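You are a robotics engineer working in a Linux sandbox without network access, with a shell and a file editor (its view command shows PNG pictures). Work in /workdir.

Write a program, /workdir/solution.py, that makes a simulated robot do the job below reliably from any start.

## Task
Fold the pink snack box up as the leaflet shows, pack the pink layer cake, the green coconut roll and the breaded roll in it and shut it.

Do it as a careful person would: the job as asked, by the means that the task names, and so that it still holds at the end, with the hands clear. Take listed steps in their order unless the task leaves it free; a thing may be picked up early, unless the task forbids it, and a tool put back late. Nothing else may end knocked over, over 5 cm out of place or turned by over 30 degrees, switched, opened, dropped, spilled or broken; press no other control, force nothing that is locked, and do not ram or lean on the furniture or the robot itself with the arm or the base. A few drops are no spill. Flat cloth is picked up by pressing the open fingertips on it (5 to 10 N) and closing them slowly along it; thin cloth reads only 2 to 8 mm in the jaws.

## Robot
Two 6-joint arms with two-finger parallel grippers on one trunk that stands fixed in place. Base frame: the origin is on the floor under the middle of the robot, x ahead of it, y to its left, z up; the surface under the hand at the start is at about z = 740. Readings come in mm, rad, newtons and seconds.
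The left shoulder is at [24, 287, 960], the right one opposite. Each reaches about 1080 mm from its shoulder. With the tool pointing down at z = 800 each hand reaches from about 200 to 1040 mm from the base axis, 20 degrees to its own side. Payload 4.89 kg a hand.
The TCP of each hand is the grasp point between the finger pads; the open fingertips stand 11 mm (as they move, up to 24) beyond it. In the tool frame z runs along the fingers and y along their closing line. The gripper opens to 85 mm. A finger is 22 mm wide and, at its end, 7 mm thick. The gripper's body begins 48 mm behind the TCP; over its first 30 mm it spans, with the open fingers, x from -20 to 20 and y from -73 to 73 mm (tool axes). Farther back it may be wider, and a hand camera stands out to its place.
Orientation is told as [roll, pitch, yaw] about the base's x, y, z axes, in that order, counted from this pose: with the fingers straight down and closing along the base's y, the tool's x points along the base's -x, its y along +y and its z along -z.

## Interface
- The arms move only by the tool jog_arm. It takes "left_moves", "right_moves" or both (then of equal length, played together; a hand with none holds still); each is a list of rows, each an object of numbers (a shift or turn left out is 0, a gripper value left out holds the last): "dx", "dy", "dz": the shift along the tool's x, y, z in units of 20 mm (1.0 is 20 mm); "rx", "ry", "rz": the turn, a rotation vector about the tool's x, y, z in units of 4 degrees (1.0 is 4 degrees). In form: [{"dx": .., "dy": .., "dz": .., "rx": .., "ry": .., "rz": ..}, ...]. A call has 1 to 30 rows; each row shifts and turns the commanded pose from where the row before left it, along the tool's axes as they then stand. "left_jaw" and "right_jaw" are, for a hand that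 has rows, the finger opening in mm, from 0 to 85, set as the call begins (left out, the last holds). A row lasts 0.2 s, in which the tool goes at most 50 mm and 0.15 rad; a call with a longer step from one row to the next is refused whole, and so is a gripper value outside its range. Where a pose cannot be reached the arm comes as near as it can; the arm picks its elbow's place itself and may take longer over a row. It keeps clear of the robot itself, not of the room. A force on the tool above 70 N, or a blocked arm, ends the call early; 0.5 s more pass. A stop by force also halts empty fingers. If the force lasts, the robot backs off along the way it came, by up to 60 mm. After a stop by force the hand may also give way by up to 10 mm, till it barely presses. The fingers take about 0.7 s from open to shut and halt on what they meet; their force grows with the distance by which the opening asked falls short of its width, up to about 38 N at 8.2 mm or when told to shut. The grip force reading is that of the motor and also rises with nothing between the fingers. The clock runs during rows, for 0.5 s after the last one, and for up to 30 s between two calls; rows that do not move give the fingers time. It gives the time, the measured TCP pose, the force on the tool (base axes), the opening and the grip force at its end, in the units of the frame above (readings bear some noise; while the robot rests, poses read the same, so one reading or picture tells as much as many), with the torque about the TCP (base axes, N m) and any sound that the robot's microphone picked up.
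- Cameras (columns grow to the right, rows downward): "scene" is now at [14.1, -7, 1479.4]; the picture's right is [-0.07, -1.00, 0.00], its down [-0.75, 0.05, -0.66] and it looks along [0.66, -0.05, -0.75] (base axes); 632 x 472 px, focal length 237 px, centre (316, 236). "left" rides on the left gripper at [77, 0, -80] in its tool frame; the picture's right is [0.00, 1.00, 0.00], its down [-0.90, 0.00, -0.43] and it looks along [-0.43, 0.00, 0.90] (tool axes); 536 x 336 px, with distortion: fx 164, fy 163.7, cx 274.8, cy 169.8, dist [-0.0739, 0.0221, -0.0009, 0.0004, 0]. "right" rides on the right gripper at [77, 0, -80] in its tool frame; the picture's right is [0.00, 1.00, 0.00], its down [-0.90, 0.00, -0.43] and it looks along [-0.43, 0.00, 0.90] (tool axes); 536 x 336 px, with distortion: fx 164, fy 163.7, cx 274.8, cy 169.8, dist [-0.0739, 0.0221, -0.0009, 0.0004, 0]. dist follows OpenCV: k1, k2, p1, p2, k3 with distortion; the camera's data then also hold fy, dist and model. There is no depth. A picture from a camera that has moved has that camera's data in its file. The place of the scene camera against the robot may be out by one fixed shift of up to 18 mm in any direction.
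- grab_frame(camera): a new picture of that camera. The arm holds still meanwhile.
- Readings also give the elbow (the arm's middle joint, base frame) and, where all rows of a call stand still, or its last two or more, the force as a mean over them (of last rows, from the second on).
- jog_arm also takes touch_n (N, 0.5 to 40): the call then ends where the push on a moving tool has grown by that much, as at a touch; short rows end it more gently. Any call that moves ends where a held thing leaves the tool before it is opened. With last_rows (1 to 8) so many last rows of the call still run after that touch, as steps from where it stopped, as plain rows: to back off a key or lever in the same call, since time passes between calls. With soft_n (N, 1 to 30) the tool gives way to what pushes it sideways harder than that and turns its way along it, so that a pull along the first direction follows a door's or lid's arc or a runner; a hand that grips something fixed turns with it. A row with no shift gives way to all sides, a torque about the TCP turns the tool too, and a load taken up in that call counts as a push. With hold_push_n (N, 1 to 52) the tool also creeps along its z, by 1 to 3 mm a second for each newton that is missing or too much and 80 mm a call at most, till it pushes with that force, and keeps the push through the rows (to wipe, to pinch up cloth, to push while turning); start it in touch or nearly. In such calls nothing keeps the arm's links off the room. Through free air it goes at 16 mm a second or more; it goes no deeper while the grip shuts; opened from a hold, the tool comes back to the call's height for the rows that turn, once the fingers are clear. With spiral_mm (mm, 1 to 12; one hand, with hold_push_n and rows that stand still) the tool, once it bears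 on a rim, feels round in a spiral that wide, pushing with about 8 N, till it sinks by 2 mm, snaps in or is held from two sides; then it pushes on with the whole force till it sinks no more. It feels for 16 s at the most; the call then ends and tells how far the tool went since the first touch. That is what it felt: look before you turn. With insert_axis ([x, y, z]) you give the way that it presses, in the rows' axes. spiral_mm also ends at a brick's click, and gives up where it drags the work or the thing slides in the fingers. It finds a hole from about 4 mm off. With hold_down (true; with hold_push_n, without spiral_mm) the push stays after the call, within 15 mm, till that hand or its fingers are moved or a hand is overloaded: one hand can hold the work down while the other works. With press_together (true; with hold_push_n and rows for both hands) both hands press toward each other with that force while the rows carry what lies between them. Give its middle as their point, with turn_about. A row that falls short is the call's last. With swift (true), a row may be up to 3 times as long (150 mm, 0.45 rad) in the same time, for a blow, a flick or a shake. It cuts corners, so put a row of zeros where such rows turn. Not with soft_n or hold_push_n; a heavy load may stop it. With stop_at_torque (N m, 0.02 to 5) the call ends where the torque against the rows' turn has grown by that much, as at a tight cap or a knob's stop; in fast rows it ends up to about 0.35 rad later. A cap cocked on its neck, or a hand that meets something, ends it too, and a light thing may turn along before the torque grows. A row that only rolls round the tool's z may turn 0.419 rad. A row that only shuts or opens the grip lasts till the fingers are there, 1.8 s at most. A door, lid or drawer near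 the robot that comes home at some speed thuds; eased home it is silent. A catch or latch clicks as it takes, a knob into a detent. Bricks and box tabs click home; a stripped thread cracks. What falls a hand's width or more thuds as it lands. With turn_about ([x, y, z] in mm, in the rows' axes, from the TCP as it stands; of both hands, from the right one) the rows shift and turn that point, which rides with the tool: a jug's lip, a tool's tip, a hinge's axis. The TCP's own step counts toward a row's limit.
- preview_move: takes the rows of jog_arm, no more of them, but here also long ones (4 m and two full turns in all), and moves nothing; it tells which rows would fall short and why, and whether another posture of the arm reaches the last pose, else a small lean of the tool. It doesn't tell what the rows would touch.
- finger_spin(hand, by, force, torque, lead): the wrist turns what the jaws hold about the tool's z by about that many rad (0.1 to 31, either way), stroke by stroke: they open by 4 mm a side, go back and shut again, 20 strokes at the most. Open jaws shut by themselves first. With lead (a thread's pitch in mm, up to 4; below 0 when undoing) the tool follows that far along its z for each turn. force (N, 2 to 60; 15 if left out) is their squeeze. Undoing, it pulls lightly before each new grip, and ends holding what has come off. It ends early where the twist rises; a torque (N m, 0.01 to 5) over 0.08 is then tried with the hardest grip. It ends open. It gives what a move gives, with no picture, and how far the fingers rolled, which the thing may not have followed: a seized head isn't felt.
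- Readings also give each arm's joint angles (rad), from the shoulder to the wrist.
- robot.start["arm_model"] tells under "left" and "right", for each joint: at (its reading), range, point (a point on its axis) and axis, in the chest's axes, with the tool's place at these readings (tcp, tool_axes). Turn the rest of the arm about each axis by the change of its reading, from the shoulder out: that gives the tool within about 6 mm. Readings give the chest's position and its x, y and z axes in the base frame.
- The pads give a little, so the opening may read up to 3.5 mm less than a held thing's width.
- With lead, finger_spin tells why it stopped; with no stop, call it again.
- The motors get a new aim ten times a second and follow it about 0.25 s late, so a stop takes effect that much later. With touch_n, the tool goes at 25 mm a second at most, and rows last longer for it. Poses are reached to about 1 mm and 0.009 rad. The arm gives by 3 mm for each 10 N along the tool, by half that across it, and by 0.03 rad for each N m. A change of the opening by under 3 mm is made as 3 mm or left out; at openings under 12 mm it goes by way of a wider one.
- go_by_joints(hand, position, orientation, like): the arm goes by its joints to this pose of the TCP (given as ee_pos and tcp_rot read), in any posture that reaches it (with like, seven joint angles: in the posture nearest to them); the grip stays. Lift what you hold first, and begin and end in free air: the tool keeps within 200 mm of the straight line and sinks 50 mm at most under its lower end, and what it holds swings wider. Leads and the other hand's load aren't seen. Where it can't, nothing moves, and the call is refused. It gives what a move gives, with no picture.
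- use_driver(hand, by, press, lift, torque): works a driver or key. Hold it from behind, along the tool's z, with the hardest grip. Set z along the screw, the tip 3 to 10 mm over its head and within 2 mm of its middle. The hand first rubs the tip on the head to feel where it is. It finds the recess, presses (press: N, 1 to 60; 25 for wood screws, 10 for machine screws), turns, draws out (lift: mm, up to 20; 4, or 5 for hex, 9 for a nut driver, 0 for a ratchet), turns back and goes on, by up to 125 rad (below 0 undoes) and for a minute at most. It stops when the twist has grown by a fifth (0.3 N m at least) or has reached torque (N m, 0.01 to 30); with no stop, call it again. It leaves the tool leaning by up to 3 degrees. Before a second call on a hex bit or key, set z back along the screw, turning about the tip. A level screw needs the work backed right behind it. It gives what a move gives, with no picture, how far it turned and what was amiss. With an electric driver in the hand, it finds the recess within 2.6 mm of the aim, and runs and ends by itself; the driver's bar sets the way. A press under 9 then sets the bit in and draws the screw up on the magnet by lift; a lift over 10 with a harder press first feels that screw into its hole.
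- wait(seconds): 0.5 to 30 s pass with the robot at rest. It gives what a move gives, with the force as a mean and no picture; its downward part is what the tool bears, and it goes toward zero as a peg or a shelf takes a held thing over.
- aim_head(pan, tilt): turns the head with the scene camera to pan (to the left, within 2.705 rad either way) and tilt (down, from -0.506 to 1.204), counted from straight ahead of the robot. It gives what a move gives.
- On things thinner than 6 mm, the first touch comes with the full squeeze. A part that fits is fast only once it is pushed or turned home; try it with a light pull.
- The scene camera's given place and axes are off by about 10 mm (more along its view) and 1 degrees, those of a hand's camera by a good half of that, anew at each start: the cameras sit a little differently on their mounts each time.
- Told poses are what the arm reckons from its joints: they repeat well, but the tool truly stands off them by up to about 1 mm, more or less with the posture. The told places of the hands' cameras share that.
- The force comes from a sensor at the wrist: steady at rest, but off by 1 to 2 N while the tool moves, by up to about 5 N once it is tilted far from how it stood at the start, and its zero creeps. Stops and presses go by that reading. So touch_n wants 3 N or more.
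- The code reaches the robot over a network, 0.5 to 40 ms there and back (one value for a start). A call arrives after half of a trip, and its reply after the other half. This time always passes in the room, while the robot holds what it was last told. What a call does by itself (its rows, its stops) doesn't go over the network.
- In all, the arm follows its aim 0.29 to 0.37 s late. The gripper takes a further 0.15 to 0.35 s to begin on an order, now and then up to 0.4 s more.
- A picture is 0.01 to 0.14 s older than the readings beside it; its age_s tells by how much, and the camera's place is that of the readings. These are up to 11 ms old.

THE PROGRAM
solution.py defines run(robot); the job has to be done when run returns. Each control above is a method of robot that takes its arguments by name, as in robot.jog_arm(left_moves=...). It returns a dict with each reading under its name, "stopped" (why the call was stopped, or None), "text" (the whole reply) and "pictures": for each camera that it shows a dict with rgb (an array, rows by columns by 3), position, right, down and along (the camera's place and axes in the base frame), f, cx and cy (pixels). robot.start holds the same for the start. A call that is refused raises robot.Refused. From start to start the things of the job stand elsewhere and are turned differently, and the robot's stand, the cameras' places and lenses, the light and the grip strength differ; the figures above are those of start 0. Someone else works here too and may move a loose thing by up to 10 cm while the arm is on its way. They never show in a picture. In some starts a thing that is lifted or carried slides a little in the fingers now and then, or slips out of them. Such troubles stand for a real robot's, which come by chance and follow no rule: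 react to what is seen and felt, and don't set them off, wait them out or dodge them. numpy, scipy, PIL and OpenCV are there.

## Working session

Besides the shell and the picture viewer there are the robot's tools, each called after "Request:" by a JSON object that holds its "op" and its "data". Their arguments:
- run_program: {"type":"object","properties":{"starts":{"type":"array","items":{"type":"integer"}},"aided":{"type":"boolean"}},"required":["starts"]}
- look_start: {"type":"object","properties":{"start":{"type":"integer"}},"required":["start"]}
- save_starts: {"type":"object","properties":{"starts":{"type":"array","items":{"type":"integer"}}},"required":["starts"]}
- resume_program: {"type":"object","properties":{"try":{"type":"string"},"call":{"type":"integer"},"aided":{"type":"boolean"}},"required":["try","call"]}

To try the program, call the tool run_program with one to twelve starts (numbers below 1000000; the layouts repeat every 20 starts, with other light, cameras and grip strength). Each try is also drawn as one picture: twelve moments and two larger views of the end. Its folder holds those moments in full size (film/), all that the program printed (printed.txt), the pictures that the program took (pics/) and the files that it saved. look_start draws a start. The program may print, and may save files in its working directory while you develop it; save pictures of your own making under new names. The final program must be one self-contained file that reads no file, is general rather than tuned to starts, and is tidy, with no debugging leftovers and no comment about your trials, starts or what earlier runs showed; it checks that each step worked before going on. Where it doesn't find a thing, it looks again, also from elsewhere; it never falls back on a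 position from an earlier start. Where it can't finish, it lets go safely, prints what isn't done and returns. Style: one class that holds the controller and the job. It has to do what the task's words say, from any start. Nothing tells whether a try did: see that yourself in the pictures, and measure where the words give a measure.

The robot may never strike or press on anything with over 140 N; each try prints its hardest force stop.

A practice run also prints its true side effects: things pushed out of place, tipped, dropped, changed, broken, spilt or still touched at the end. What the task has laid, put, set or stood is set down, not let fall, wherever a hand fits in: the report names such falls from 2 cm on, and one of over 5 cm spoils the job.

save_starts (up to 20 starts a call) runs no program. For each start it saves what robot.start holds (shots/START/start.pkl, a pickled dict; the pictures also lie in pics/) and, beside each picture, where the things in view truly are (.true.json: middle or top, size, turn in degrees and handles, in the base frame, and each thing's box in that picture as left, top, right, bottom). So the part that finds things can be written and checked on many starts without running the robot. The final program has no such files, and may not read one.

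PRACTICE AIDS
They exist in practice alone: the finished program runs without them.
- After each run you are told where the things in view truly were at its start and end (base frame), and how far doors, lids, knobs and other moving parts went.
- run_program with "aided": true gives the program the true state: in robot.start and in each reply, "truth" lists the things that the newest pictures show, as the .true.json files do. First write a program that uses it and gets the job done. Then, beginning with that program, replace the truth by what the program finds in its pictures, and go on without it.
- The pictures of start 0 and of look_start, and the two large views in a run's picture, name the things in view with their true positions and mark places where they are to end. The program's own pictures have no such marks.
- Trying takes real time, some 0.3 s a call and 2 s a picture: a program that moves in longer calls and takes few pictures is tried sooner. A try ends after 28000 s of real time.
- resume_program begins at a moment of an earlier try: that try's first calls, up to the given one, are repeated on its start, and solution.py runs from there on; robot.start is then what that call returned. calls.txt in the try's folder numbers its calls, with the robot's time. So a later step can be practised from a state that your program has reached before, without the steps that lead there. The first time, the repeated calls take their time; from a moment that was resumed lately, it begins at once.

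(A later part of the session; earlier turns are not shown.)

```bash
cd /workdir && sed -n 1,560p solution.py
```

```text
"""Folds the pink snack box, packs the three snacks in it and shuts it.

One hand holds the card down while the other folds it with shut fingers, far enough past square
to spring back upright. The hand cameras follow the work: a jointed model of the card is fitted
to its outline, which gives the box's place and the angles of its folds.

Lengths are in mm and angles in degrees. The work is planned in the box frame: its origin lies on
the table under the middle of the box's floor, y points to the lid and z up.
"""
from collections import namedtuple
from contextlib import suppress

import cv2
import numpy as np
from scipy.optimize import least_squares
from scipy.spatial.transform import Rotation

ATTEMPTS = 5  # at each step
TABLE_Z = 740.0
UP = np.array([0.0, 0.0, 1.0])

# The card: its thickness, the places of its creases and the lengths of its panels.
CARD = 3.0
SIDE_X, WALL_Y, EAR_Y, WING_X, TAB_X = 86.6, 66.6, 63.2, 82.1, 47.0
WALL, WALL_TOP, INNER_WALL, LID, FLAP = 50.0, 6.8, 48.0, 123.2, 42.5
LID_Y, FLAP_Y, RIM_Z = WALL_Y + WALL, WALL_Y + WALL + LID, WALL + CARD
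SIDES = {"far": 1, "near": -1}

# Colours, as they look once a camera is balanced on the card.
CARD_RGB = np.array([148.0, 105.0, 109.0])
TABLE_HUE = np.array([0.36, 0.34, 0.30])
Snack = namedtuple("Snack", "name length width hue rise")  # its hue shows this far above its middle
SNACKS = (
    Snack("pink layer cake", 66, 32, (0.53, 0.20, 0.27), 8),
    Snack("green coconut roll", 72, 30, (0.31, 0.52, 0.17), 2),
    Snack("breaded roll", 70, 32, (0.51, 0.34, 0.15), 2),
)
SNACK_Z = 14.5  # the middle of a lying snack
GRIP_Z, LIFT_Z, CARRY_Z = 8.0, 36.0, 70.0  # the fingertips as they take it, clear the dish and clear the box
HALT_Y = -125.0  # over the bare table between the two

# The hands. Points of the shut fingertips in the tool frame: the middle, the corner on the
# camera's side (heel) and the corner opposite (toe).
TIP = np.array([0.0, 0.0, 24.0])
HEEL = np.array([11.0, 0.0, 24.0])
TOE = np.array([-11.0, 0.0, 24.0])
FINGER = 14.0  # the room that a finger takes up beside a snack
FINGERS_DOWN = np.diag([-1.0, 1.0, -1.0])
Pinch = namedtuple("Pinch", "x radius tilt")  # the radius is counted outward from the flap's crease
LID_PINCH = Pinch(0, -18, 0)
FLAP_PINCH = Pinch(-45, 21, 22)  # tilted, so that the wrist swings past the other hand
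ARM_STIFFNESS = 2.4  # N/mm
OUTWARD = {"left": 1, "right": -1}
OTHER = {"left": "right", "right": "left"}

# The places of the fingertips from which the hands look at the box.
Lookout = namedtuple("Lookout", "hand place lean")
FRONT = Lookout("right", (0, -70, 125), 15)
BACK = Lookout("left", (0, 185, 160), 15)
ABOVE_LID = Lookout("left", (0, 205, 235), 15)
FACING_LID = Lookout("right", (0, -25, 190), 52)

Panel = namedtuple("Panel", "parent crease out outline")
View = namedtuple("View", "place axes lens rgb hue tint pink")


class Setback(Exception):
    """A step did not go as it should."""


# ---------------------------------------------------------------------- geometry


def cos_sin(angle):
    return np.cos(np.radians(angle)), np.sin(np.radians(angle))


def rotation(vector):
    return cv2.Rodrigues(np.radians(vector))[0]


def turn(axis, angle):
    return rotation(np.eye(3)["xyz".index(axis)] * angle)


def sweep(first, last, step):
    return np.linspace(first, last, int(np.ceil(np.linalg.norm(last - first) / step)) + 1)


def across(hand, lean=0.0):
    """Fingers closing along x, the camera and the lean of the wrist to the hand's own side."""
    return turn("x", -OUTWARD[hand] * lean) @ turn("z", -90 * OUTWARD[hand]) @ FINGERS_DOWN


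def along(hand, lean=0.0):
    """Fingers closing along y, the camera to the robot, the wrist leaning to the hand's own side."""
    return turn("x", -OUTWARD[hand] * lean) @ FINGERS_DOWN


def astride(angle, x):
    """The right hand over a snack at this x in the box, leaning to keep its knuckle off the side wall."""
    return turn("y", -x / 8) @ turn("z", angle) @ across("right")


def on_lid(wall, lid, radius):
    """The place on the lid's outside at a distance from its crease, for these two fold angles."""
    crease = (0, WALL_Y, CARD / 2) + turn("x", wall) @ (0, WALL, 0)
    return crease + turn("x", wall + lid) @ (0, radius, -CARD / 2)


def pinch_pose(pinch, wall, lid, flap=0.0):
    """The left hand's pose when it reaches over the flap's edge, for these three fold angles."""
    crease = on_lid(wall, lid, LID) + turn("x", wall + lid) @ (0, 0, CARD / 2)
    slope = turn("x", wall + lid + flap)
    return crease + slope @ (pinch.x, pinch.radius, 0), slope @ turn("z", pinch.tilt) @ along("left", 90)


def finger_parts(opening):
    """The corners, in the tool frame, of blocks that enclose the fingers and their links."""
    pad = opening / 2
    finger = (pad - 2, 26), (pad + 13, 26), (pad - 2, -30), (pad + 20, -30)
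    link = (pad, -20), (pad + 24, -20), (0, -70), (75, -55), (75, -70)
    return [
        np.array([(x, side * y, z) for y, z in section for x in (-depth, depth)])
        for section, depth in ((finger, 13), (link, 20))
        for side in (-1, 1)
    ]


def lay_out_blank():
    """The panels of the flat blank, each after the one that it hangs on."""
    panels = {}

    def add(name, parent, crease, out, corners):
        corners = np.array([(x, y, 0.0) for x, y in corners])
        outline = np.vstack([sweep(a, b, 4)[:-1] for a, b in zip(corners, np.roll(corners, -1, axis=0))])
        out = np.array([*out, 0.0])
        panels[name] = Panel(parent, crease * out, out, outline)

    def add_strip(name, parent, end, crease, length, half_width, taper=0.0, tab=()):
        half = [(half_width, crease)] + [(x, crease + length + y) for x, y in ((half_width - taper, 0), *tab)]
        add(name, parent, crease, (0, end), np.multiply(half + [(-x, y) for x, y in reversed(half)], (1, end)))

    add_strip("floor", None, 1, -WALL_Y, 2 * WALL_Y, SIDE_X)
    add_strip("front wall", "floor", -1, WALL_Y, WALL, SIDE_X)
    add_strip("wall top", "front wall", -1, LID_Y, WALL_TOP, WING_X)
    tab = (TAB_X + 18, 0), (TAB_X + 16, CARD), (TAB_X - 16, CARD), (TAB_X - 18, 0)
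    add_strip("inner wall", "wall top", -1, LID_Y + WALL_TOP, INNER_WALL, WING_X, tab=tab)
    add_strip("back wall", "floor", 1, WALL_Y, WALL, SIDE_X)
    add_strip("lid", "back wall", 1, LID_Y, LID, WING_X)
    add_strip("flap", "lid", 1, FLAP_Y, FLAP, 78, taper=14)
    for name, side in SIDES.items():
        wall = [(SIDE_X, -EAR_Y), (SIDE_X + WALL, -EAR_Y), (SIDE_X + WALL, EAR_Y), (SIDE_X, EAR_Y)]
        add(name + " side", "floor", SIDE_X, (side, 0), np.multiply(wall, (side, 1)))
        for ear_name, end, tip in ((" front ear", -1, 122.7), (" back ear", 1, 120.8)):
            ear = [(88.5, EAR_Y), (134.8, EAR_Y), (134.8, tip - 21), (130.5, tip - 10), (122, tip), (88.5, tip)]
            add(name + ear_name, name + " side", EAR_Y, (0, end), np.multiply(ear, (side, end)))
        wing = [(0, 121.5), (16.5, 130.5), (31, 147.5), (FLAP, 169), (FLAP, 217), (0, 233)]
        add(name + " wing", "lid", WING_X, (side, 0), np.add(wing, (WING_X, 0)) * (side, 1))
    return panels


PANELS = lay_out_blank()


def box_outlines(spot, folds, eye):
    """The outlines of the panels' faces that are turned to the eye, in the base frame."""
    frames = {None: (np.array([*spot[:2], TABLE_Z + CARD / 2]), turn("z", spot[2]))}
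    outlines = []
    for name, panel in PANELS.items():
        origin, axes = frames[panel.parent]
        if folds[name]:
            fold = rotation(np.array([panel.out[1], -panel.out[0], 0]) * folds[name])
            origin, axes = origin + axes @ (panel.crease - fold @ panel.crease), axes @ fold
        frames[name] = origin, axes
        face = panel.outline + np.sign((eye - origin) @ axes[:, 2]) * CARD / 2 * UP
        outlines.append(origin + face @ axes.T)
    return outlines


# ---------------------------------------------------------------------- pictures


def make_view(picture, balance):
    """A picture with its maps; "pink" is 1 on the card, -1 off it and 0 in the dark and on the rolls."""
    rgb = cv2.GaussianBlur((picture["rgb"] * balance).astype(np.float32), (0, 0), 0.7)
    brightness = rgb.sum(axis=2) + 1
    hue, tint = rgb / brightness[..., None], rgb @ np.float32([1.0, -2.5, 1.5])
    telling = np.clip((brightness - 110) / 50, 0, 1) * np.clip((hue[..., 2] - 0.2) / 0.04, 0, 1)
    pink = np.clip((tint / brightness - 0.045) / 0.04, -1, 1) * telling
    axes = np.column_stack([picture["right"], picture["down"], picture["along"]])
    return View(np.array(picture["position"], float), axes, picture, rgb, hue, tint, pink)


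def remounted(view, mount):
    """The view with its camera shifted and turned on its mount."""
    return view._replace(place=view.place + view.axes @ mount[:3], axes=view.axes @ rotation(mount[3:]))


def to_pixels(view, points):
    local = (points - view.place) @ view.axes
    depth = np.maximum(local[..., 2], 1.0)
    x, y = np.clip(local[..., 0] / depth, -4, 4), np.clip(local[..., 1] / depth, -4, 4)
    k1, k2, p1, p2, k3 = view.lens["dist"]
    r2 = np.minimum(x * x + y * y, 5.0)
    gain = 1 + r2 * (k1 + r2 * (k2 + r2 * k3))
    column = view.lens["f"] * (x * gain + 2 * p1 * x * y + p2 * (r2 + 2 * x * x)) + view.lens["cx"]
    row = view.lens["fy"] * (y * gain + 2 * p2 * x * y + p1 * (r2 + 2 * y * y)) + view.lens["cy"]
    return np.stack([column, row], axis=-1)


def sample(image, pixels):
    return cv2.remap(image, pixels.astype(np.float32), None, cv2.INTER_LINEAR)


def fill(shape, polygons):
    mask = np.zeros(shape, np.uint8)
    for polygon in polygons:
        cv2.fillPoly(mask, [np.round(polygon * 16).astype(np.int32)], 1, shift=4)
    return mask.astype(np.float32)


def stencil_mean(chart, outlines, angle, pitch):
    """For each cell of a chart, the chart's mean inside the outlines when they are turned and laid there."""
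    polygons = [outline[:, :2] @ turn("z", angle)[:2, :2].T / pitch for outline in outlines]
    half = int(np.abs(np.vstack(polygons)).max()) + 2
    stencil = fill((2 * half + 1, 2 * half + 1), [polygon + half for polygon in polygons])
    return cv2.filter2D(chart, -1, stencil / stencil.sum(), borderType=cv2.BORDER_CONSTANT)


def silhouette(view, spot, folds):
    return fill(view.pink.shape, [to_pixels(view, outline) for outline in box_outlines(spot, folds, view.place)])


def overlap(view, spot, folds):
    return float((view.pink * silhouette(view, spot, folds)).sum())


def match_edges(view, spot, folds, span):
    """Seeks the card's edge within so many pixels of each point on the model's silhouette.

    Returns the numbers of the points that found one, the pixels found and the silhouette's normals.
    """
    polygons = [to_pixels(view, outline) for outline in box_outlines(spot, folds, view.place)]
    normals = []
    for polygon in polygons:
        tangent = np.roll(polygon, -1, axis=0) - np.roll(polygon, 1, axis=0)
        winding = np.sign(cv2.contourArea(polygon.astype(np.float32), oriented=True))
        normals.append(winding * tangent[:, ::-1] * (1, -1) / (np.linalg.norm(tangent, axis=1)[:, None] + 1e-9))
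    pixels, normals = np.vstack(polygons), np.vstack(normals)
    offsets = np.arange(-span - 3, span + 3.1, 0.5)
    probes = pixels[:, None] + offsets[:, None] * normals[:, None]
    tint, pink = sample(view.tint, probes), sample(view.pink, probes)
    offsets, drop = offsets[6:-6], np.maximum(tint[:, 4:-8] - tint[:, 8:-4], 0)
    edge = drop * (pink[:, :-12] > 0.4) * (pink[:, 12:] < -0.4)
    weights = drop**3 * (np.abs(offsets - offsets[edge.argmax(axis=1), None]) <= 1.5) + 1e-9
    found = pixels + normals * (weights @ offsets / weights.sum(axis=1))[:, None]
    outermost = sample(fill(view.pink.shape, polygons), (pixels + 2.5 * normals)[None])[0] < 0.2
    chosen = np.flatnonzero(outermost & (edge.max(axis=1) > 10))
    chosen = chosen[np.unique(found[chosen] // 3, axis=0, return_index=True)[1]]  # thinned where they crowd
    return chosen, found[chosen], normals[chosen]


def fit_edges(views, spot, folds, loose=(), free_y=True, free_mount=False):
    """Fits the box's spot, its loose folds and perhaps the camera's mount to the card's edges.

    Returns these three and the number of edge points that agree with them in the worst view.
    """
    guess = np.array([*spot, *[folds[name] for name in loose], *np.zeros(6 * free_mount)], float)
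    leeway = np.array([1.5, 1.5 * free_y, 1] + [6] * len(loose) + [6, 6, 8, 1, 1, 1] * free_mount)

    def unpack(changes):
        values = guess + leeway * changes
        return values[:3], {**folds, **dict(zip(loose, values[3:]))}, values[-6:] if free_mount else np.zeros(6)

    def misfit(changes, matches):
        spot, folds, mount = unpack(changes)
        gaps = [changes]
        for view, (chosen, found, normals) in zip(views, matches):
            points = np.vstack(box_outlines(spot, folds, view.place))[chosen]
            gaps.append(((to_pixels(remounted(view, mount), points) - found) * normals).sum(axis=1))
        return np.concatenate(gaps)

    changes = np.zeros(len(guess))
    for span in (14, 8, 4, 3):
        spot, folds, mount = unpack(changes)
        matches = [match_edges(remounted(view, mount), spot, folds, span) for view in views]
        result = least_squares(misfit, changes, args=(matches,), loss="cauchy", f_scale=span / 5, ftol=1e-4)
        changes = result.x
    gaps = np.split(result.fun[len(guess) :], np.cumsum([len(chosen) for chosen, _, _ in matches[:-1]]).astype(int))
    return *unpack(changes), min(np.sum(np.abs(gap) < 1.2) for gap in gaps)


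def snack_map(view, snack):
    """How strongly each pixel shows the snack's colour."""
    way = snack.hue - TABLE_HUE
    off = view.hue - TABLE_HUE
    share = off @ way / (way @ way)
    stray = np.linalg.norm(off - share[..., None] * way, axis=2) / np.linalg.norm(way)
    return (np.clip(2 * (share - stray) - 0.7, 0, 1) * view.rgb.sum(axis=2) / 260).astype(np.float32)


class BoxPacker:
    def __init__(self, robot):
        self.robot = robot
        self.state = robot.start
        self.aims = {}  # commanded poses of the hands that press on something
        self.tare = {hand: np.zeros(3) for hand in OUTWARD}
        self.mounts = {hand: np.zeros(6) for hand in OUTWARD}
        self.balance = {hand: np.ones(3) for hand in OUTWARD}
        self.spot = np.zeros(3)  # x, y and turn of the box in the base frame
        self.work_spot = None
        self.folds = dict.fromkeys(PANELS, 0.0)
        self.loose = ()  # the folds that are being worked on
        self.snack_places = {}  # where the snacks were last seen, in the base frame
        self.slips = dict.fromkeys(SNACKS, 0)
        self.holder = None
        self.pinching = False  # whether the lid or its flap is between the left hand's fingers
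        self.clicks = 0
        self.setbacks = 0

    @property
    def origin(self):
        return np.array([*self.spot[:2], TABLE_Z])

    @property
    def axes(self):
        return turn("z", self.spot[2])

    def to_base(self, places):
        return self.origin + np.asarray(places) @ self.axes.T

    def to_box(self, places):
        return (places - self.origin) @ self.axes

    # ------------------------------------------------------------------ moving

    def pose(self, hand, point=TIP, commanded=False):
        """Place of a tool point and orientation of the hand."""
        if commanded and hand in self.aims:
            tcp, axes = self.aims[hand]
        else:
            tcp = np.array(self.state[hand + "_ee_pos"], float)
            axes = Rotation.from_euler("xyz", self.state[hand + "_tcp_rot"]).as_matrix() @ FINGERS_DOWN
        return self.to_box(tcp + axes @ point), self.axes.T @ axes

    def force(self, hand):
        return self.axes.T @ (np.array(self.state[hand + "_force"]) - self.tare[hand])

    def zero_force(self, hand):
        self.tare[hand] = np.array(self.state[hand + "_force"], float)

    def plan_rows(self, hand, path, point, step):
        """Rows that lead the tool point along the path of places or (place, orientation) pairs."""
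        place, axes = self.pose(hand, point, commanded=True)
        rows = []
        for waypoint in path:
            goal, goal_axes = waypoint if len(waypoint) == 2 else (waypoint, axes)
            shift = np.asarray(goal, float) - place
            spin = Rotation.from_matrix(axes.T @ goal_axes).as_rotvec(degrees=True)
            count = max(1, int(np.ceil(max(np.linalg.norm(shift) / step, np.linalg.norm(spin) / 7))))
            for _ in range(count):
                turned = axes @ rotation(spin / count)
                stride = axes.T @ (shift / count + (axes - turned) @ point)
                values = [*(stride / 20), *(spin / count / 4)]
                rows.append(dict(zip(("dx", "dy", "dz", "rx", "ry", "rz"), map(float, values))))
                axes = turned
            place = place + shift
        self.aims[hand] = self.to_base(place - axes @ point), self.axes @ axes
        return rows

    def take_reply(self, reply):
        self.state = reply
        self.clicks += sum(line.count("click") for line in reply["text"].splitlines() if line.startswith("heard"))

    def command(self, control, **order):
        try:
            self.take_reply(control(**order))
            trouble = self.state["stopped"]
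        except self.robot.Refused as refusal:
            trouble = f"a move was refused: {refusal}"
        if trouble:
            self.aims.clear()
            raise Setback(trouble)

    def move(self, hand, *path, point=TIP, step=30.0, pressing=False, **options):
        """Moves one hand. A move that ends pressing keeps its commanded pose for the next one."""
        rows = self.plan_rows(hand, path, point, step)
        for first in range(0, len(rows), 30):
            self.command(self.robot.jog_arm, **{hand + "_moves": rows[first : first + 30]}, **options)
        if not pressing:
            del self.aims[hand]

    def shift(self, hand, by, **options):
        self.move(hand, self.pose(hand, commanded=True)[0] + by, **options)

    def wait(self, seconds):
        self.command(self.robot.wait, seconds=seconds)

    def travel(self, hand, place, axes, point=TIP, jaw=0.0, height=100.0, **descent):
        """Goes up, over and down to a place; the fingers change only once they are up."""
        here, height = self.pose(hand, point)[0], max(height, place[2])
        if here[2] < height - 3:
            self.move(hand, (*here[:2], height), point=point)
        self.move(hand, ((*place[:2], height), axes), point=point, **{hand + "_jaw": float(jaw)})
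        if place[2] < height:
            self.move(hand, (place, axes), point=point, step=20, **descent)

    def stand_by(self, hand):
        self.travel(hand, (0, 290, 170) if hand == "left" else (0, -170, 130), across(hand, 12))

    def bear(self, hand, load, sideways=(0.0, 0.0, 0.0)):
        """Trims a pressing hand till it pushes down with the load and sideways as asked."""
        for _ in range(4):
            error = self.force(hand) + sideways - load * UP
            if np.linalg.norm(error) < 2.5:
                return
            self.shift(hand, np.clip(error / (1.2 * ARM_STIFFNESS), -5, 5), step=3, pressing=True)

    def press_on(self, hand, place, lean, load, point):
        """Comes down on a place with shut fingers and presses it against the table."""
        self.travel(hand, place + 4 * UP, across(hand, lean), point, touch_n=8)
        self.zero_force(hand)
        self.move(hand, place - 0.6 * load / ARM_STIFFNESS * UP, point=point, step=3, pressing=True)
        self.bear(hand, load)

    def ease_off(self, hand):
        self.move(hand, self.pose(hand)[0], self.pose(hand)[0] + 8 * UP, step=4)

    def set_jaw(self, hand, opening):
        self.take_reply(self.robot.jog_arm(**{hand + "_moves": [{}], hand + "_jaw": float(opening)}))

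    def unpinch(self):
        self.set_jaw("left", 30)
        place, axes = self.pose("left")
        self.move("left", (place, axes), place - 85 * axes[:, 2], step=15)
        self.pinching = False
        self.travel("left", ABOVE_LID.place, across("left", ABOVE_LID.lean))

    def let_go(self):
        """Takes both hands off the work, the one that holds it last."""
        last, self.holder = self.holder or "left", None
        for hand in (OTHER[last], last):
            if hand == "left" and self.pinching:
                self.unpinch()
            elif hand in self.aims:
                self.ease_off(hand)
            self.stand_by(hand)

    # ------------------------------------------------------------------ looking

    def look(self, hand):
        """A new view from a hand's camera, in which nothing is concluded where fingers may be."""
        picture = self.robot.grab_frame(camera=hand)["pictures"][hand]
        view = remounted(make_view(picture, self.balance[hand]), self.mounts[hand])
        hulls = []
        for owner in OUTWARD:
            tcp, axes = self.pose(owner, np.zeros(3))
            for corners in finger_parts(self.state[owner + "_gripper_width"]):
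                pixels = to_pixels(view, self.to_base(tcp + corners @ axes.T))
                hulls.append(cv2.convexHull(pixels.astype(np.float32))[:, 0])
        return view._replace(pink=view.pink * (1 - fill(view.pink.shape, hulls)))

    def chart(self, view, image, middle, span, pitch):
        """One of a view's maps redrawn on the level plane round a place, and the places of its cells."""
        steps = np.arange(-span, span + 1, pitch)
        cells = middle + np.dstack([*np.meshgrid(steps, steps), np.zeros((len(steps), len(steps)))])
        return sample(image, to_pixels(view, self.to_base(cells))), cells

    def search_box(self, view):
        """The spot where the box's shape covers the most pink, and how well it covers there."""
        eye = self.to_box(view.place)
        outlines = [self.to_box(outline) for outline in box_outlines(self.spot, self.folds, view.place)]
        shadows = [eye + (outline - eye) * eye[2] / np.maximum(eye[2] - outline[:, 2:], 80) for outline in outlines]
        chart, cells = self.chart(view, view.pink, np.zeros(3), 480, 4)
        angles = np.arange(-60, 61, 3)
        cover = np.array([stencil_mean(chart, shadows, angle, 4) for angle in angles])
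        best, row, column = np.unravel_index(cover.argmax(), cover.shape)
        return np.array([*self.to_base(cells[row, column])[:2], self.spot[2] + angles[best]]), cover.max()

    def fit_box(self, view, free_y=True):
        """Brings the box's spot and loose folds up to date; tells whether the view bears them out."""
        fits = []
        for spot in (self.spot, self.search_box(view)[0]):
            folds = self.folds
            fits.append(fit_edges([view], spot, folds, self.loose, free_y))
            for name in self.loose * 2:
                trials = [{**folds, name: angle} for angle in (folds[name], *range(0, 110, 6))]
                folds = max(trials, key=lambda trial: overlap(view, spot, trial))
            if folds != self.folds:
                fits.append(fit_edges([view], spot, folds, self.loose, free_y))
        merits = [overlap(view, spot, folds) + 2 * agreeing for spot, folds, _, agreeing in fits]
        merits[0] += 100  # what was expected stands unless something else is clearly better
        spot, folds, _, agreeing = fits[np.argmax(merits)]
        inside = view.pink[silhouette(view, spot, folds) > 0]
        if agreeing < 22 or inside.sum() < 0.8 * np.abs(inside).sum():
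            return False
        self.spot, self.folds = spot, folds
        return True

    def locate(self, lookout):
        """Looks at the box from a lookout, from higher up if need be."""
        hand, place, lean = lookout
        free_y = lookout != ABOVE_LID or not self.holder  # from there a slight shift looks like other fold angles
        for aside, higher in ((0, 0), (0, 0), (-60, 60), (0, 0), (40, 130), (0, 0)):
            self.travel(hand, np.add(place, (aside, 0, higher)), across(hand, lean))
            before = self.spot
            if self.fit_box(self.look(hand), free_y) and np.abs(self.spot - before).max() < 20:
                return
        raise Setback("the box is not to be seen")

    def find_blank(self):
        for y in (100, -50, 250):
            self.spot = np.array([620.0, y, 0.0])
            self.travel("left", (0, 0, 260), along("left"))
            self.spot, cover = self.search_box(self.look("left"))
            if cover > 0.55:
                return
        raise Setback("the flat box is not to be seen")

    def calibrate(self, hand):
        """Learns a camera's colours and its seat on its mount from several views of the flat blank."""
        self.stand_by(OTHER[hand])
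        middle = np.array([0, 30 + 30 * OUTWARD[hand], 130])
        views = []
        for axes in (across(hand), along(hand, 25), turn("z", 70 * OUTWARD[hand]) @ along(hand), along(hand, -10)):
            self.travel(hand, middle, axes)
            views.append(self.look(hand))
        spot = self.search_box(views[-1])[0]
        card = np.vstack([view.rgb[silhouette(view, spot, self.folds) * view.pink > 0.5] for view in views])
        if len(card) < 10000:
            raise Setback("the flat box is not where it was")
        self.balance[hand] = self.balance[hand] * CARD_RGB / np.median(card, axis=0)
        views = [make_view(view.lens, self.balance[hand]) for view in views]
        spot, _, mount, agreeing = fit_edges(views, spot, self.folds, free_mount=True)
        if agreeing < 90:
            raise Setback("the views of the flat box do not agree")
        self.spot, self.mounts[hand] = spot, mount

    def find_table_edge(self):
        """The x of the table's brown near edge beside the box, and the edge's turn."""
        square = self.axes.T
        steps, angles = np.arange(-320.0, 0), np.arange(-10, 11)
        cells = np.dstack(np.broadcast_arrays(steps, np.arange(-400.0, 400, 4)[:, None], 0))
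        for y in (60, 240, -40):
            self.travel("left", square @ (-260, y, 150), square @ turn("y", -15) @ along("left"))
            view = self.look("left")
            maps = np.dstack([np.clip(view.hue[..., 1] - view.hue[..., 2], 0, 0.15), view.pink <= 0])
            charts = np.array([sample(maps, to_pixels(view, self.origin + cells @ turn("z", a).T)) for a in angles])
            brown, bare = charts[..., 0], charts[..., :-6, 1] * charts[..., 6:, 1]  # the card may hide part of it
            drops = ((brown[..., :-6] - brown[..., 6:]) * bare).sum(axis=1) / (bare.sum(axis=1) + 20)
            best, step = np.unravel_index(drops.argmax(), drops.shape)
            if drops.max() > 0.02:
                return self.spot[0] + steps[step + 3], angles[best]
        raise Setback("the table's edge is not to be seen")

    def spot_snack(self, view, snack, near, span):
        """The snack's place and turn, if it lies within the span of a place at its own height."""
        chart, cells = self.chart(view, snack_map(view, snack), near + snack.rise * UP, span + 50, 1.5)
        body = np.array([(-1, -1), (1, -1), (1, 1), (-1, 1)]) * (snack.width / 2, snack.length / 2)
```

```bash
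cd /workdir && sed -n 560,1113p solution.py
```

```text
        body = np.array([(-1, -1), (1, -1), (1, 1), (-1, 1)]) * (snack.width / 2, snack.length / 2)
        flank = body * (0.15, 0.9) + (snack.width / 2 + 6, 0)
        angles = np.arange(-118, 61, 3)
        contrast = []
        for angle in angles:
            inside, *flanks = [stencil_mean(chart, [shape], angle, 1.5) for shape in (body, flank, -flank)]
            contrast.append((inside - np.maximum(*flanks)) * (np.abs(cells - near).max(axis=2) <= span))
        best, row, column = np.unravel_index(np.argmax(contrast), np.shape(contrast))
        if np.max(contrast) < 0.17:
            return None
        self.snack_places[snack] = self.to_base(cells[row, column])
        return cells[row, column], angles[best]

    def find_snack(self, snack):
        """Looks down on the place where the snack was last seen, then all round."""
        around = [(0, -280), (0, -120), (0, 0), (120, -280), (-120, -280), (0, -430), (120, -100)]
        places = [self.axes.T @ (x, y, 0) for x, y in around]
        if snack in self.snack_places:
            places.insert(0, self.to_box(self.snack_places[snack]))
        for x, y, _ in places:
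            self.travel("right", (x, min(y + 60, 20), 125), across("right"), jaw=50)
            found = self.spot_snack(self.look("right"), snack, (x, y, SNACK_Z), 130)
            if found:
                return found
        raise Setback(f"the {snack.name} is not to be seen")

    def survey(self):
        """Finds the things and picks a spot near the table's edge with room for the hands all round."""
        self.find_blank()
        self.calibrate("left")
        edge, angle = self.find_table_edge()
        self.calibrate("right")
        for snack in SNACKS:
            self.find_snack(snack)
        dish = np.median([place[1] for place in self.snack_places.values()])
        self.work_spot = np.array([edge + 105, dish + 275, angle])

    # ------------------------------------------------------------------ folding

    def slide_to_work_spot(self):
        """Shifts the flat blank with a fingertip of each hand standing in two opposite notches of it."""
        for limits in ((10, 8, 4), (10, 8, 4), (12, 10, 5), (14, 12, 6)):
            self.locate(FRONT)
            if np.all(np.abs(self.work_spot - self.spot) < limits):
                return
            shift, spin = self.to_box((*self.work_spot[:2], TABLE_Z)), self.work_spot[2] - self.spot[2]
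            shift[0] += np.clip(shift[0], -6, 6)  # the play in the notches
            side = 1 if spin < 8 else -1
            notches = {"left": np.array([side * 121.5, 134, 0.6]), "right": np.array([side * -91.5, -136, 0.6])}
            order = {}
            for hand, notch in notches.items():
                self.travel(hand, notch + 6 * UP, across(hand), touch_n=8)
                self.move(hand, notch, step=2)
                turns = [(share, turn("z", share * spin)) for share in sweep(0, 1, 0.04)]
                path = [(share * shift + turned @ notch, turned @ across(hand)) for share, turned in turns]
                order[hand + "_moves"] = self.plan_rows(hand, path, TIP, 45)
            self.command(self.robot.jog_arm, **order, touch_n=12)
            self.let_go()
        raise Setback("the box would not slide")

    def hold_down(self, hand, y, lean, load):
        """Has one hand hold the card against the table and the other look where it then lies."""
        place = np.array([0, y, CARD])
        for _ in range(4):
            if self.holder == hand and np.linalg.norm(self.pose(hand, HEEL)[0] - place) < 8:
                self.bear(hand, load)
                return
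            self.let_go()
            if any(self.folds.values()):
                self.locate(FRONT)
            else:
                self.slide_to_work_spot()
            self.press_on(hand, place, lean, load, HEEL)
            self.holder = hand
            self.locate(FRONT if hand == "left" else BACK)
        raise Setback("the box would not be held")

    def hold_rim(self, lean, load):
        """Holds the box by the front wall's outer top edge, the fingertip reaching in over it."""
        place, point = np.array([0, -WALL_Y - CARD / 2, RIM_Z]), TOE + (9, 0, 0)
        self.loose = ("back wall", "lid", "flap")
        self.let_go()
        self.locate(FRONT)
        self.press_on("right", place, lean, load, point)
        self.holder = "right"
        if self.has_moved(ABOVE_LID, 9) or self.force("right")[2] < load / 2:
            raise Setback("the finger is not on the box's rim")

    def has_moved(self, lookout, margin):
        """Looks at the box again, and keeps its known spot unless it is out by more than the margin."""
        spot = self.spot
        self.locate(lookout)
        moved = np.abs(self.spot - spot).max() > margin
        self.spot = self.spot if moved else spot
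        return moved

    def expect(self, folds):
        """Notes the angles at which the folds now in hand should come to rest."""
        self.loose = tuple(folds)
        self.folds = {**self.folds, **folds}

    def check_fold(self, lookout, least, *names):
        """Checks that the folds add up to at least an angle."""
        self.has_moved(lookout, 4)
        angle = sum(self.folds[name] for name in names)
        if angle < least:
            raise Setback(f"the {names[-1]} stands at {angle:.0f} degrees")

    def pry_up(self, hand, crease, out, length, axes, squeeze):
        """Gets a finger's flank under the edge of a flat panel.

        The flank presses on the edge and rises with it, which leaves the edge standing off the
        table; then it takes the edge again from lower down. Returns the tool point that touches
        and the function that gives its place for a fold angle and a distance from the crease.
        """
        point = TOE if axes[:, 0] @ out > 0 else HEEL

        def arc(angle, radius):
            c, s = cos_sin(angle)
            return crease + (radius * c + CARD / 2 * s) * out + (radius * s - CARD / 2 * c + 0.5) * UP

        clear = arc(0, length + 9) + 2 * UP
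        self.travel(hand, clear + 4 * UP, axes, point)
        self.wait(0.5)
        self.zero_force(hand)
        self.bear(self.holder, self.force(self.holder)[2], 0.4 * squeeze * out)
        for level in (-3, 1.6, -3, 2):  # every other go stays above the table, whose edge may be in the way
            radius = length - squeeze / ARM_STIFFNESS
            inward = [arc(0, distance) + level * UP for distance in (length + 5, radius)]
            self.move(hand, *inward, point=point, step=2, pressing=True)
            push = self.force(hand) @ out
            radius -= np.clip((squeeze - push) / ARM_STIFFNESS, -2, 4)
            self.move(hand, *[arc(a, radius) for a in sweep(2, 34, 2)], point=point, pressing=True)
            self.wait(1)
            slipped = push > 4 and self.force(hand) @ out < 2.5
            self.move(hand, arc(34, length), (*clear[:2], arc(34, length)[2]), clear, point=point, step=5)
            if not slipped:
                break
            squeeze += 2
        return point, arc

    def fold_side(self, side):
        """Folds a side wall well past square, holds it there and lets it spring back."""
        name, axes, radius = side + " side", along("right"), WALL - 7.5
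        panel, clear = PANELS[name], (60 * SIDES[side], -100, 110)
        self.hold_down("left", 15, 40, 32)
        self.expect({name: 89})
        self.travel("right", clear, axes)
        point, arc = self.pry_up("right", panel.crease - (0, 12, 0), panel.out, WALL, axes, 17)
        self.move("right", *[arc(a, radius) for a in sweep(2, 153, 5)], point=point, step=4, pressing=True)
        self.wait(8)
        self.move("right", *[arc(a, radius) for a in sweep(153, 71, 9)], point=point)
        self.travel("right", clear, axes)
        self.check_fold(FRONT, 77, name)

    def sweep_ear(self, hand, side, angle):
        """Sweeps the ear on the hand's end of a standing side round its crease."""

        def place(a):
            c, s = cos_sin(a)
            off = CARD / 2 + 10.5 * abs(c) + 11 * abs(s)
            return SIDES[side] * (SIDE_X - 36 * s + off * c), OUTWARD[hand] * (EAR_Y + 36 * c + off * s), 12

        self.travel(hand, place(-30), across(hand))
        self.move(hand, *map(place, sweep(-15, angle, 7)), pressing=True)
        self.wait(5)
        self.move(hand, *map(place, sweep(angle, 0.58 * angle - 14, 9)))

    def fold_front_ear(self, side):
        """Folds the ear in, then pushes its side square so that the front wall can roll over both."""
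        self.hold_down("left", 15, 40, 32)
        self.expect({side + " front ear": 90, side + " side": 89})
        self.sweep_ear("right", side, 156)
        square_up = ((120, -90), (120, -50), (SIDE_X + 11, -50), (120, -50))
        self.move("right", *[(SIDES[side] * x, y, 30) for x, y in square_up], step=8)
        self.check_fold(FRONT, 40, side + " front ear")

    def lift_front_wall(self):
        """Bends the front strip up by its far edge, so that a finger can get under the wall itself."""
        self.hold_down("left", 15, 40, 32)
        self.expect({"front wall": 27, "wall top": 30})
        panel, length = PANELS["front wall"], WALL + WALL_TOP + INNER_WALL
        _, arc = self.pry_up("right", panel.crease, panel.out, length, across("right"), 14)
        rise = [arc(a, length - np.interp(a, [0, 30, 72, 88], [6.5, 8, 14, 18])) for a in sweep(1, 88, 3)]
        self.move("right", *rise, point=TOE, step=6, pressing=True)
        self.wait(3)
        self.move("right", (0, -150, 75), point=TOE, step=8)
        self.check_fold(FRONT, 15, "front wall")

    def roll_front_wall(self):
        """Stands the front wall up and rolls its inner half over the ears, down into the box."""
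        self.hold_down("left", 15, 40, 32)
        self.expect({"front wall": 90, "wall top": 90, "inner wall": 90})
        self.clicks = 0
        self.travel("right", (0, -165, 22), across("right"), TOE)
        self.move("right", ((0, -128, 12), across("right", 22)), point=TOE, step=8)
        stand = [(0, -WALL_Y, 0) + turn("x", -angle) @ (0, -42, 0) for angle in sweep(15, 90, 7)]
        self.move("right", *stand, (stand[-1], across("right")), point=TOE, step=6, pressing=True)
        self.wait(3)

        def place(dip, radius):
            return (0, -63, 54) + turn("x", -dip) @ (0, radius, CARD / 2)

        self.move("right", *[place(dip, 42) for dip in sweep(-95, -40, 6)], point=TOE, step=5, pressing=True)
        for dip in (-20, -4):
            self.move("right", place(dip, 40), point=TOE, step=3, pressing=True)
        for dip, radius in ((-3, 42), (5, 41), (15, 41), (30, 43), (50, 48), (62, 50)):
            self.move("right", place(dip, radius), point=HEEL, step=2, pressing=True)
        self.tuck_tabs(0)
        self.check_fold(FRONT, 78, "front wall")

    def tuck_tabs(self, x):
        """Pushes the inner wall's foot up to the slots and presses the wall down into them."""
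        self.bear("left", 40, (0, 8, 0))
        for y, z in ((-46, 8), (-54, 8), (-60, 11), (-65, 19), (-65, 5)):
            self.move("right", (x, y, z), point=HEEL, step=2, pressing=True)
        self.move("right", (x, -56, 10), (x, -45, 16), point=HEEL, step=3)
        self.bear("left", 32)
        self.press_on("right", np.array([x, -63, RIM_Z]), 0, 42, TIP)
        self.wait(1)
        self.ease_off("right")

    def lock_front_wall(self):
        """Goes over the tabs again unless both have been heard to click."""
        for x in (0, TAB_X, -TAB_X):
            if self.clicks < 2:
                self.hold_down("left", 15, 40, 32)
                self.travel("right", (x, -32, 8), across("right"), HEEL, touch_n=10)
                self.tuck_tabs(x)
        if self.clicks < 2:
            raise Setback("the tabs did not click home")
        self.folds.update({name: 90 for name in PANELS if self.folds[name]})
        self.loose = ()

    def fold_back_ear(self, side):
        self.hold_down("right", 0, 35, 20)
        self.expect({side + " back ear": 95})
        self.sweep_ear("left", side, 160)
        self.check_fold(BACK, 40, side + " back ear")

    def lift_lid(self):
        """Bends the lid up by the edge of its flap, far enough for the fingers to take hold of it."""
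        self.hold_down("right", 0, 35, 26)
        self.expect({"back wall": 0, "lid": 34})
        panel, length = PANELS["lid"], LID + FLAP
        _, arc = self.pry_up("left", panel.crease, panel.out, length, across("left"), 13)
        rise = [arc(a, length - np.interp(a, [0, 30, 77], [6.5, 9, 12])) for a in sweep(1, 77, 3)]
        self.move("left", *rise, point=TOE, step=9, pressing=True)
        self.wait(3)
        self.move("left", *rise[:8:-1], (0, 310, 70), point=TOE, step=12)
        self.check_fold(ABOVE_LID, 24, "back wall", "lid")

    def take_hold(self, pinch):
        """Looks how the lifted lid stands, puts the left hand's fingers over its flap and shuts them."""
        self.loose = ("back wall", "lid", "flap") if pinch == FLAP_PINCH else ("back wall", "lid")
        self.locate(ABOVE_LID)
        folds = [self.folds[name] for name in self.loose]
        place, axes = pinch_pose(pinch, *folds)
        self.travel("left", place - (FLAP + 30 - pinch.radius) * axes[:, 2], axes, jaw=40)
        self.pinching = True
        self.move("left", (place, axes), step=8, touch_n=8)
        self.set_jaw("left", 0)

    def bend_by(self, pinch, bent, rest, dwell):
        """Takes hold, leads the folds up to the fingers to the bent angles and eases them back to rest."""
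        self.take_hold(pinch)
        folds = np.array([self.folds[name] for name in self.loose])
        self.expect(dict(zip(self.loose, rest)))
        self.move("left", *[pinch_pose(pinch, *stage) for stage in sweep(folds, bent, 4)], pressing=True)
        self.wait(dwell)
        self.move("left", *[pinch_pose(pinch, *stage) for stage in sweep(np.array(bent), rest, 4)])

    def raise_back_wall(self):
        """Stands the back wall up by the lid, which then stays in the left hand."""
        self.hold_down("right", 0, 35, 26)
        self.bend_by(LID_PINCH, (95, 6), (49, 22), 6)
        self.holder = "left"
        self.ease_off("right")
        self.check_fold(FACING_LID, 33, "back wall")

    def fold_wing(self, side):
        """The right hand gets behind a wing of the held lid and sweeps it round its crease."""
        if not self.pinching:
            self.take_hold(LID_PINCH)
        self.expect({side + " wing": 93})
        grip, axes = self.pose("left")
        slope = axes @ along("left", 90).T

        def pose(angle, radius):
            c, s = cos_sin(angle)
            off = CARD / 2 + 7 * abs(cos_sin(angle + 20)[1])
            place = SIDES[side] * (WING_X + radius * c + off * s), -24, radius * s - off * c
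            return grip + slope @ place, slope @ turn("y", 20 * SIDES[side]) @ across("right", -18)

        self.travel("right", *pose(100, 90), TOE)
        self.move("right", *[pose(a, 62) for a in sweep(90, -16, 25)], point=TOE, step=12)
        fold = [pose(a, np.interp(a, [-20, 15], [46, 35])) for a in sweep(-20, 160, 5)]
        self.move("right", *fold, point=TOE, step=4, pressing=True)
        self.wait(6)
        self.move("right", *[pose(a, 35) for a in sweep(160, 75, 9)], pose(75, 90), point=TOE)
        self.check_fold(FACING_LID, 82, side + " wing")

    def fold_flap(self):
        """Creases the flap only part of the way: its spring against the front wall keeps the lid shut."""
        self.hold_rim(22, 22)
        self.bend_by(FLAP_PINCH, (42, 3, 119), (47, 22, 65), 2)
        self.let_go()
        self.check_fold(FACING_LID, 48, "flap")
        self.loose = ()

    # ------------------------------------------------------------------ packing

    def grip_gently(self, width):
        """Closes half a millimetre at a time till the snack is felt: any tighter and it keeps a dent."""
        for opening in width - np.arange(1, 8, 0.5):
            self.set_jaw("right", opening)
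            for _ in range(4):
                if self.state["right_gripper_width"] > opening + 0.45:
                    self.set_jaw("right", opening + 5)
                    self.set_jaw("right", opening)
            squeezes = []
            for _ in range(6):
                self.wait(0.5)
                squeezes.append(self.state["right_finger_force"])
            if np.mean(squeezes) > 0.3:
                return
            self.set_jaw("right", opening + 4)
        raise Setback("the fingers met nothing")

    def holds(self, view, snack):
        between_pads, _ = self.chart(view, snack_map(view, snack), self.pose("right")[0] + 12 * UP, 9, 3)
        return np.median(between_pads) > 0.2

    def check_held(self, view, snack):
        if not self.holds(view, snack):
            raise Setback(f"the {snack.name} is not in the fingers")

    def room_beside(self, snack, place, angle):
        """How far the box and the other snacks lie from its two long sides, where the fingers are to go."""
        view, obstacles = self.look("right"), [(PANELS["floor"].outline, FINGER)]
        for other in SNACKS:
            found = other != snack and self.spot_snack(view, other, (*place[:2], SNACK_Z), 110)
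            if found:
                end = turn("z", found[1]) @ (0, other.length / 2, 0)
                obstacles.append((sweep(found[0] - end, found[0] + end, 3), other.width / 2))
        room = np.array([40.0, 40.0])
        for points, reach in obstacles:
            for x, y, _ in (points - place) @ turn("z", angle):
                if abs(y) < 14:
                    room[int(x > 0)] = min(room[int(x > 0)], abs(x) - reach - snack.width / 2)
        return room

    def move_aside(self, snack, place, angle, distance):
        """Takes the snack by its ends and sets it down a little to one side."""
        grasp, turned = np.array([*place[:2], GRIP_Z - 2]), turn("z", angle)
        goal = grasp + turned @ (distance, 0, 0.5)
        self.travel("right", grasp + 30 * UP, turned @ along("right"), jaw=85)
        self.move("right", grasp, step=4, touch_n=4)
        self.grip_gently(snack.length)
        try:
            self.move("right", grasp + 4 * UP, goal + 4 * UP, goal, step=3)
        finally:
            self.set_jaw("right", snack.length + 8)

    def pick_up(self, snack):
        """Takes the snack across its middle; returns the pose in which it was taken."""
        for _ in range(5):
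            seen, angle = self.find_snack(snack)
            room = self.room_beside(snack, seen, angle)
            by_box = np.all(np.abs(seen[:2]) < (SIDE_X + 40, WALL_Y + 20))
            if room.min() < FINGER + 7 and not by_box:
                self.move_aside(snack, seen, angle, np.sign(room[1] - room[0]) * (FINGER + 13 - room.min()))
                continue
            height, play, x = (85, 3.5, seen[0]) if by_box else (38, min(room.min() - FINGER, 11), 0)
            axes = astride(angle, x)
            self.travel("right", (*seen[:2], height), axes, jaw=snack.width + 2 * play, height=height)
            found = self.spot_snack(self.look("right"), snack, (*seen[:2], SNACK_Z), 40)
            if found and np.linalg.norm(found[0] - seen) < 6:
                grasp = (*found[0][:2], GRIP_Z), astride(found[1], x)
                self.move("right", ((*found[0][:2], height - 4), grasp[1]), grasp, step=4, touch_n=4)
                self.grip_gently(snack.width - 0.3 * self.slips[snack])
                return grasp
        raise Setback(f"the {snack.name} does not lie ready to be taken")

    def set_down(self, place, axes, highest):
        """Lowers the snack till it rests and lets it go, unless it is stopped above the highest level."""
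        self.move("right", ((*place[:2], self.pose("right")[0][2]), axes), step=15)
        try:
            self.move("right", (*place[:2], GRIP_Z + 1), step=4, touch_n=4)
        except Setback:
            if self.pose("right")[0][2] > highest:
                raise
        self.set_jaw("right", self.state["right_gripper_width"] + 7)
        self.move("right", (*place[:2], CARRY_Z), step=12)

    def lay_in(self, snack, slot):
        """Carries the held snack low to the box, over its front wall and down to its place."""
        here = self.pose("right")[0]
        self.move("right", (*here[:2], 20), (*here[:2], LIFT_Z), step=6)
        if here[1] < HALT_Y:
            self.move("right", ((slot[0], HALT_Y, LIFT_Z), across("right")), step=18)
            self.check_held(self.look("right"), snack)
        self.move("right", (*self.pose("right")[0][:2], CARRY_Z), ((*slot[:2], CARRY_Z), across("right")), step=18)
        view = self.look("right")
        self.check_held(view, snack)
        if not self.fit_box(view):
            raise Setback("the box is not under the hand")
        tips = self.pose("right")[0]
        seat, _ = self.spot_snack(view, snack, tips + (SNACK_Z - GRIP_Z) * UP, 20) or (tips, 0)
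        self.set_down(slot - (0, seat[1] - tips[1], 0), astride(0, slot[0]), GRIP_Z + 10)

    def put_back(self, snack, place, axes):
        """Returns the snack to its place if, over the bare table, it is still seen in the fingers."""
        for _ in range(ATTEMPTS):
            x, y = self.pose("right")[0][:2]
            height = CARRY_Z if max(y, place[1]) > HALT_Y + 3 else LIFT_Z
            with suppress(Setback):
                self.move("right", (x, y, height), (x, HALT_Y, height), step=8)
                if self.holds(self.look("right"), snack):
                    self.set_down(place, axes, LIFT_Z + 10)
                else:
                    self.slips[snack] += 1
                return

    @staticmethod
    def lies_inside(snack, place, angle):
        extent = np.abs(turn("z", angle)) @ (snack.width / 2, snack.length / 2, 0)
        return np.all((np.abs(place - (0, 4, 0)) + extent)[:2] < (76, 53))

    def check_packed(self, *snacks):
        self.travel("right", (0, 20, 100), across("right"), jaw=85)
        view = self.look("right")
        self.fit_box(view)
        for snack in snacks:
            found = self.spot_snack(view, snack, (0, 0, SNACK_Z), 70) or self.find_snack(snack)
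            if not self.lies_inside(snack, *found):
                raise Setback(f"the {snack.name} does not lie well inside the box")

    def pack(self, snack, x):
        """Lays the snack in at this x. If that fails with the snack still in hand, it is put back."""
        self.locate(FRONT)
        if self.setbacks >= 3 and self.lies_inside(snack, *self.find_snack(snack)):
            return
        place, axes = self.pick_up(snack)
        place, axes = self.to_base(place), self.axes @ axes
        try:
            self.lay_in(snack, np.array([x, 5.0, 0.0]))
        except Setback:
            self.put_back(snack, self.to_box(place), self.axes.T @ axes)
            self.snack_places[snack] = place
            raise
        self.check_packed(snack)

    # ------------------------------------------------------------------ shutting

    def swing_lid_over(self):
        """Pushes the lid from behind till the back wall stands and the flap hangs over the front wall."""
        self.travel("left", on_lid(32, 14, 60) + (0, 90, 0), across("left", 35), TOE, height=130)
        swing = ((38, 18, 60), (50, 23, 60), (62, 28, 55), (74, 33, 50), (88, 38, 50), (88, 48, 50), (88, 57, 50))
        self.move("left", *[on_lid(*stage) for stage in swing], point=TOE, step=5, pressing=True)
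        self.holder = "left"

    def tuck_flap(self):
        """The left hand lowers the lid while the right one steers its flap in behind the front wall."""
        self.move("right", self.pose("right")[0], self.pose("right")[0] + (0, -10, 5), step=4)
        self.move("right", (0, -105, 60), ((0, -105, 58), across("right")), point=TOE, step=10)
        self.move("left", on_lid(88, 68, 28), point=HEEL, step=3, pressing=True)
        self.move("right", (0, -50, 56), (0, -50, 50), point=TOE, step=3, pressing=True)
        self.move("left", on_lid(85, 84, 28), point=HEEL, step=1, pressing=True)
        self.move("right", ((0, -50, 56), across("right", 18)), point=TOE, step=1, pressing=True)
        self.move("left", on_lid(85, 102, 28), on_lid(85, 92, 28), point=HEEL, step=1, pressing=True)
        self.move("right", (0, -50, 62), (0, -80, 62), point=TOE, step=3)
        too_high = self.pose("left", HEEL)[0][2] - RIM_Z  # the arm gives way to the lid's spring
        self.shift("left", -min(too_high, 4) * UP, step=1, pressing=True)
        self.wait(4)
        self.ease_off("left")

    def press_lid_home(self):
        self.stand_by("right")
        self.travel("left", (0, -25, RIM_Z + 25), across("left", 20), HEEL)
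        self.move("left", (0, -25, RIM_Z), point=HEEL, step=3, pressing=True)
        self.wait(6)
        self.let_go()

    def shut_lid(self):
        """Shuts the lid, and checks after a while that it has not sprung open."""
        self.hold_rim(35, 15)
        self.expect({"back wall": 89, "lid": 91, "flap": 88})
        self.swing_lid_over()
        self.tuck_flap()
        self.check_fold(FRONT, 245, "back wall", "lid", "flap")
        self.press_lid_home()
        self.wait(10)
        self.check_fold(FRONT, 172, "back wall", "lid")
        self.let_go()

    # ------------------------------------------------------------------ the job

    def attempt(self, step, *arguments):
        """Does a step, beginning it afresh after each setback."""
        self.setbacks = 0
        while True:
            try:
                if self.setbacks:
                    self.let_go()
                return step(*arguments)
            except Setback:
                self.setbacks += 1
                if self.setbacks == ATTEMPTS:
                    raise

    def fold_box(self):
        """Makes the leaflet's folds in its order."""
        self.attempt(self.survey)
        for side in ("far", "near"):
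            self.attempt(self.fold_side, side)
        for side in ("near", "far"):
            self.attempt(self.fold_front_ear, side)
        for step in (self.lift_front_wall, self.roll_front_wall, self.lock_front_wall):
            self.attempt(step)
        for side in ("near", "far"):
            self.attempt(self.fold_back_ear, side)
        for step in (self.lift_lid, self.raise_back_wall):
            self.attempt(step)
        for side in ("near", "far"):
            self.attempt(self.fold_wing, side)
        self.attempt(self.fold_flap)

    def pack_snacks(self):
        row = sorted(SNACKS, key=lambda snack: self.snack_places[snack][0])
        for snack in SNACKS:
            self.attempt(self.pack, snack, 48.0 * (row.index(snack) - 1))
        self.attempt(self.check_packed, *SNACKS)

    def shut_box(self):
        self.attempt(self.shut_lid)

    def run(self):
        stages = {"folding the box": self.fold_box, "packing it": self.pack_snacks, "shutting it": self.shut_box}
        for done, stage in enumerate(stages.values()):
            try:
                stage()
            except Setback as setback:
                print(f"Not done: {', '.join(list(stages)[done:])} ({setback}).")
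                try:
                    self.let_go()
                except Setback as stop:
                    print(f"The hands could not be cleared ({stop}).")
                return
        print("The box is folded, packed and shut.")


def run(robot):
    BoxPacker(robot).run()
```

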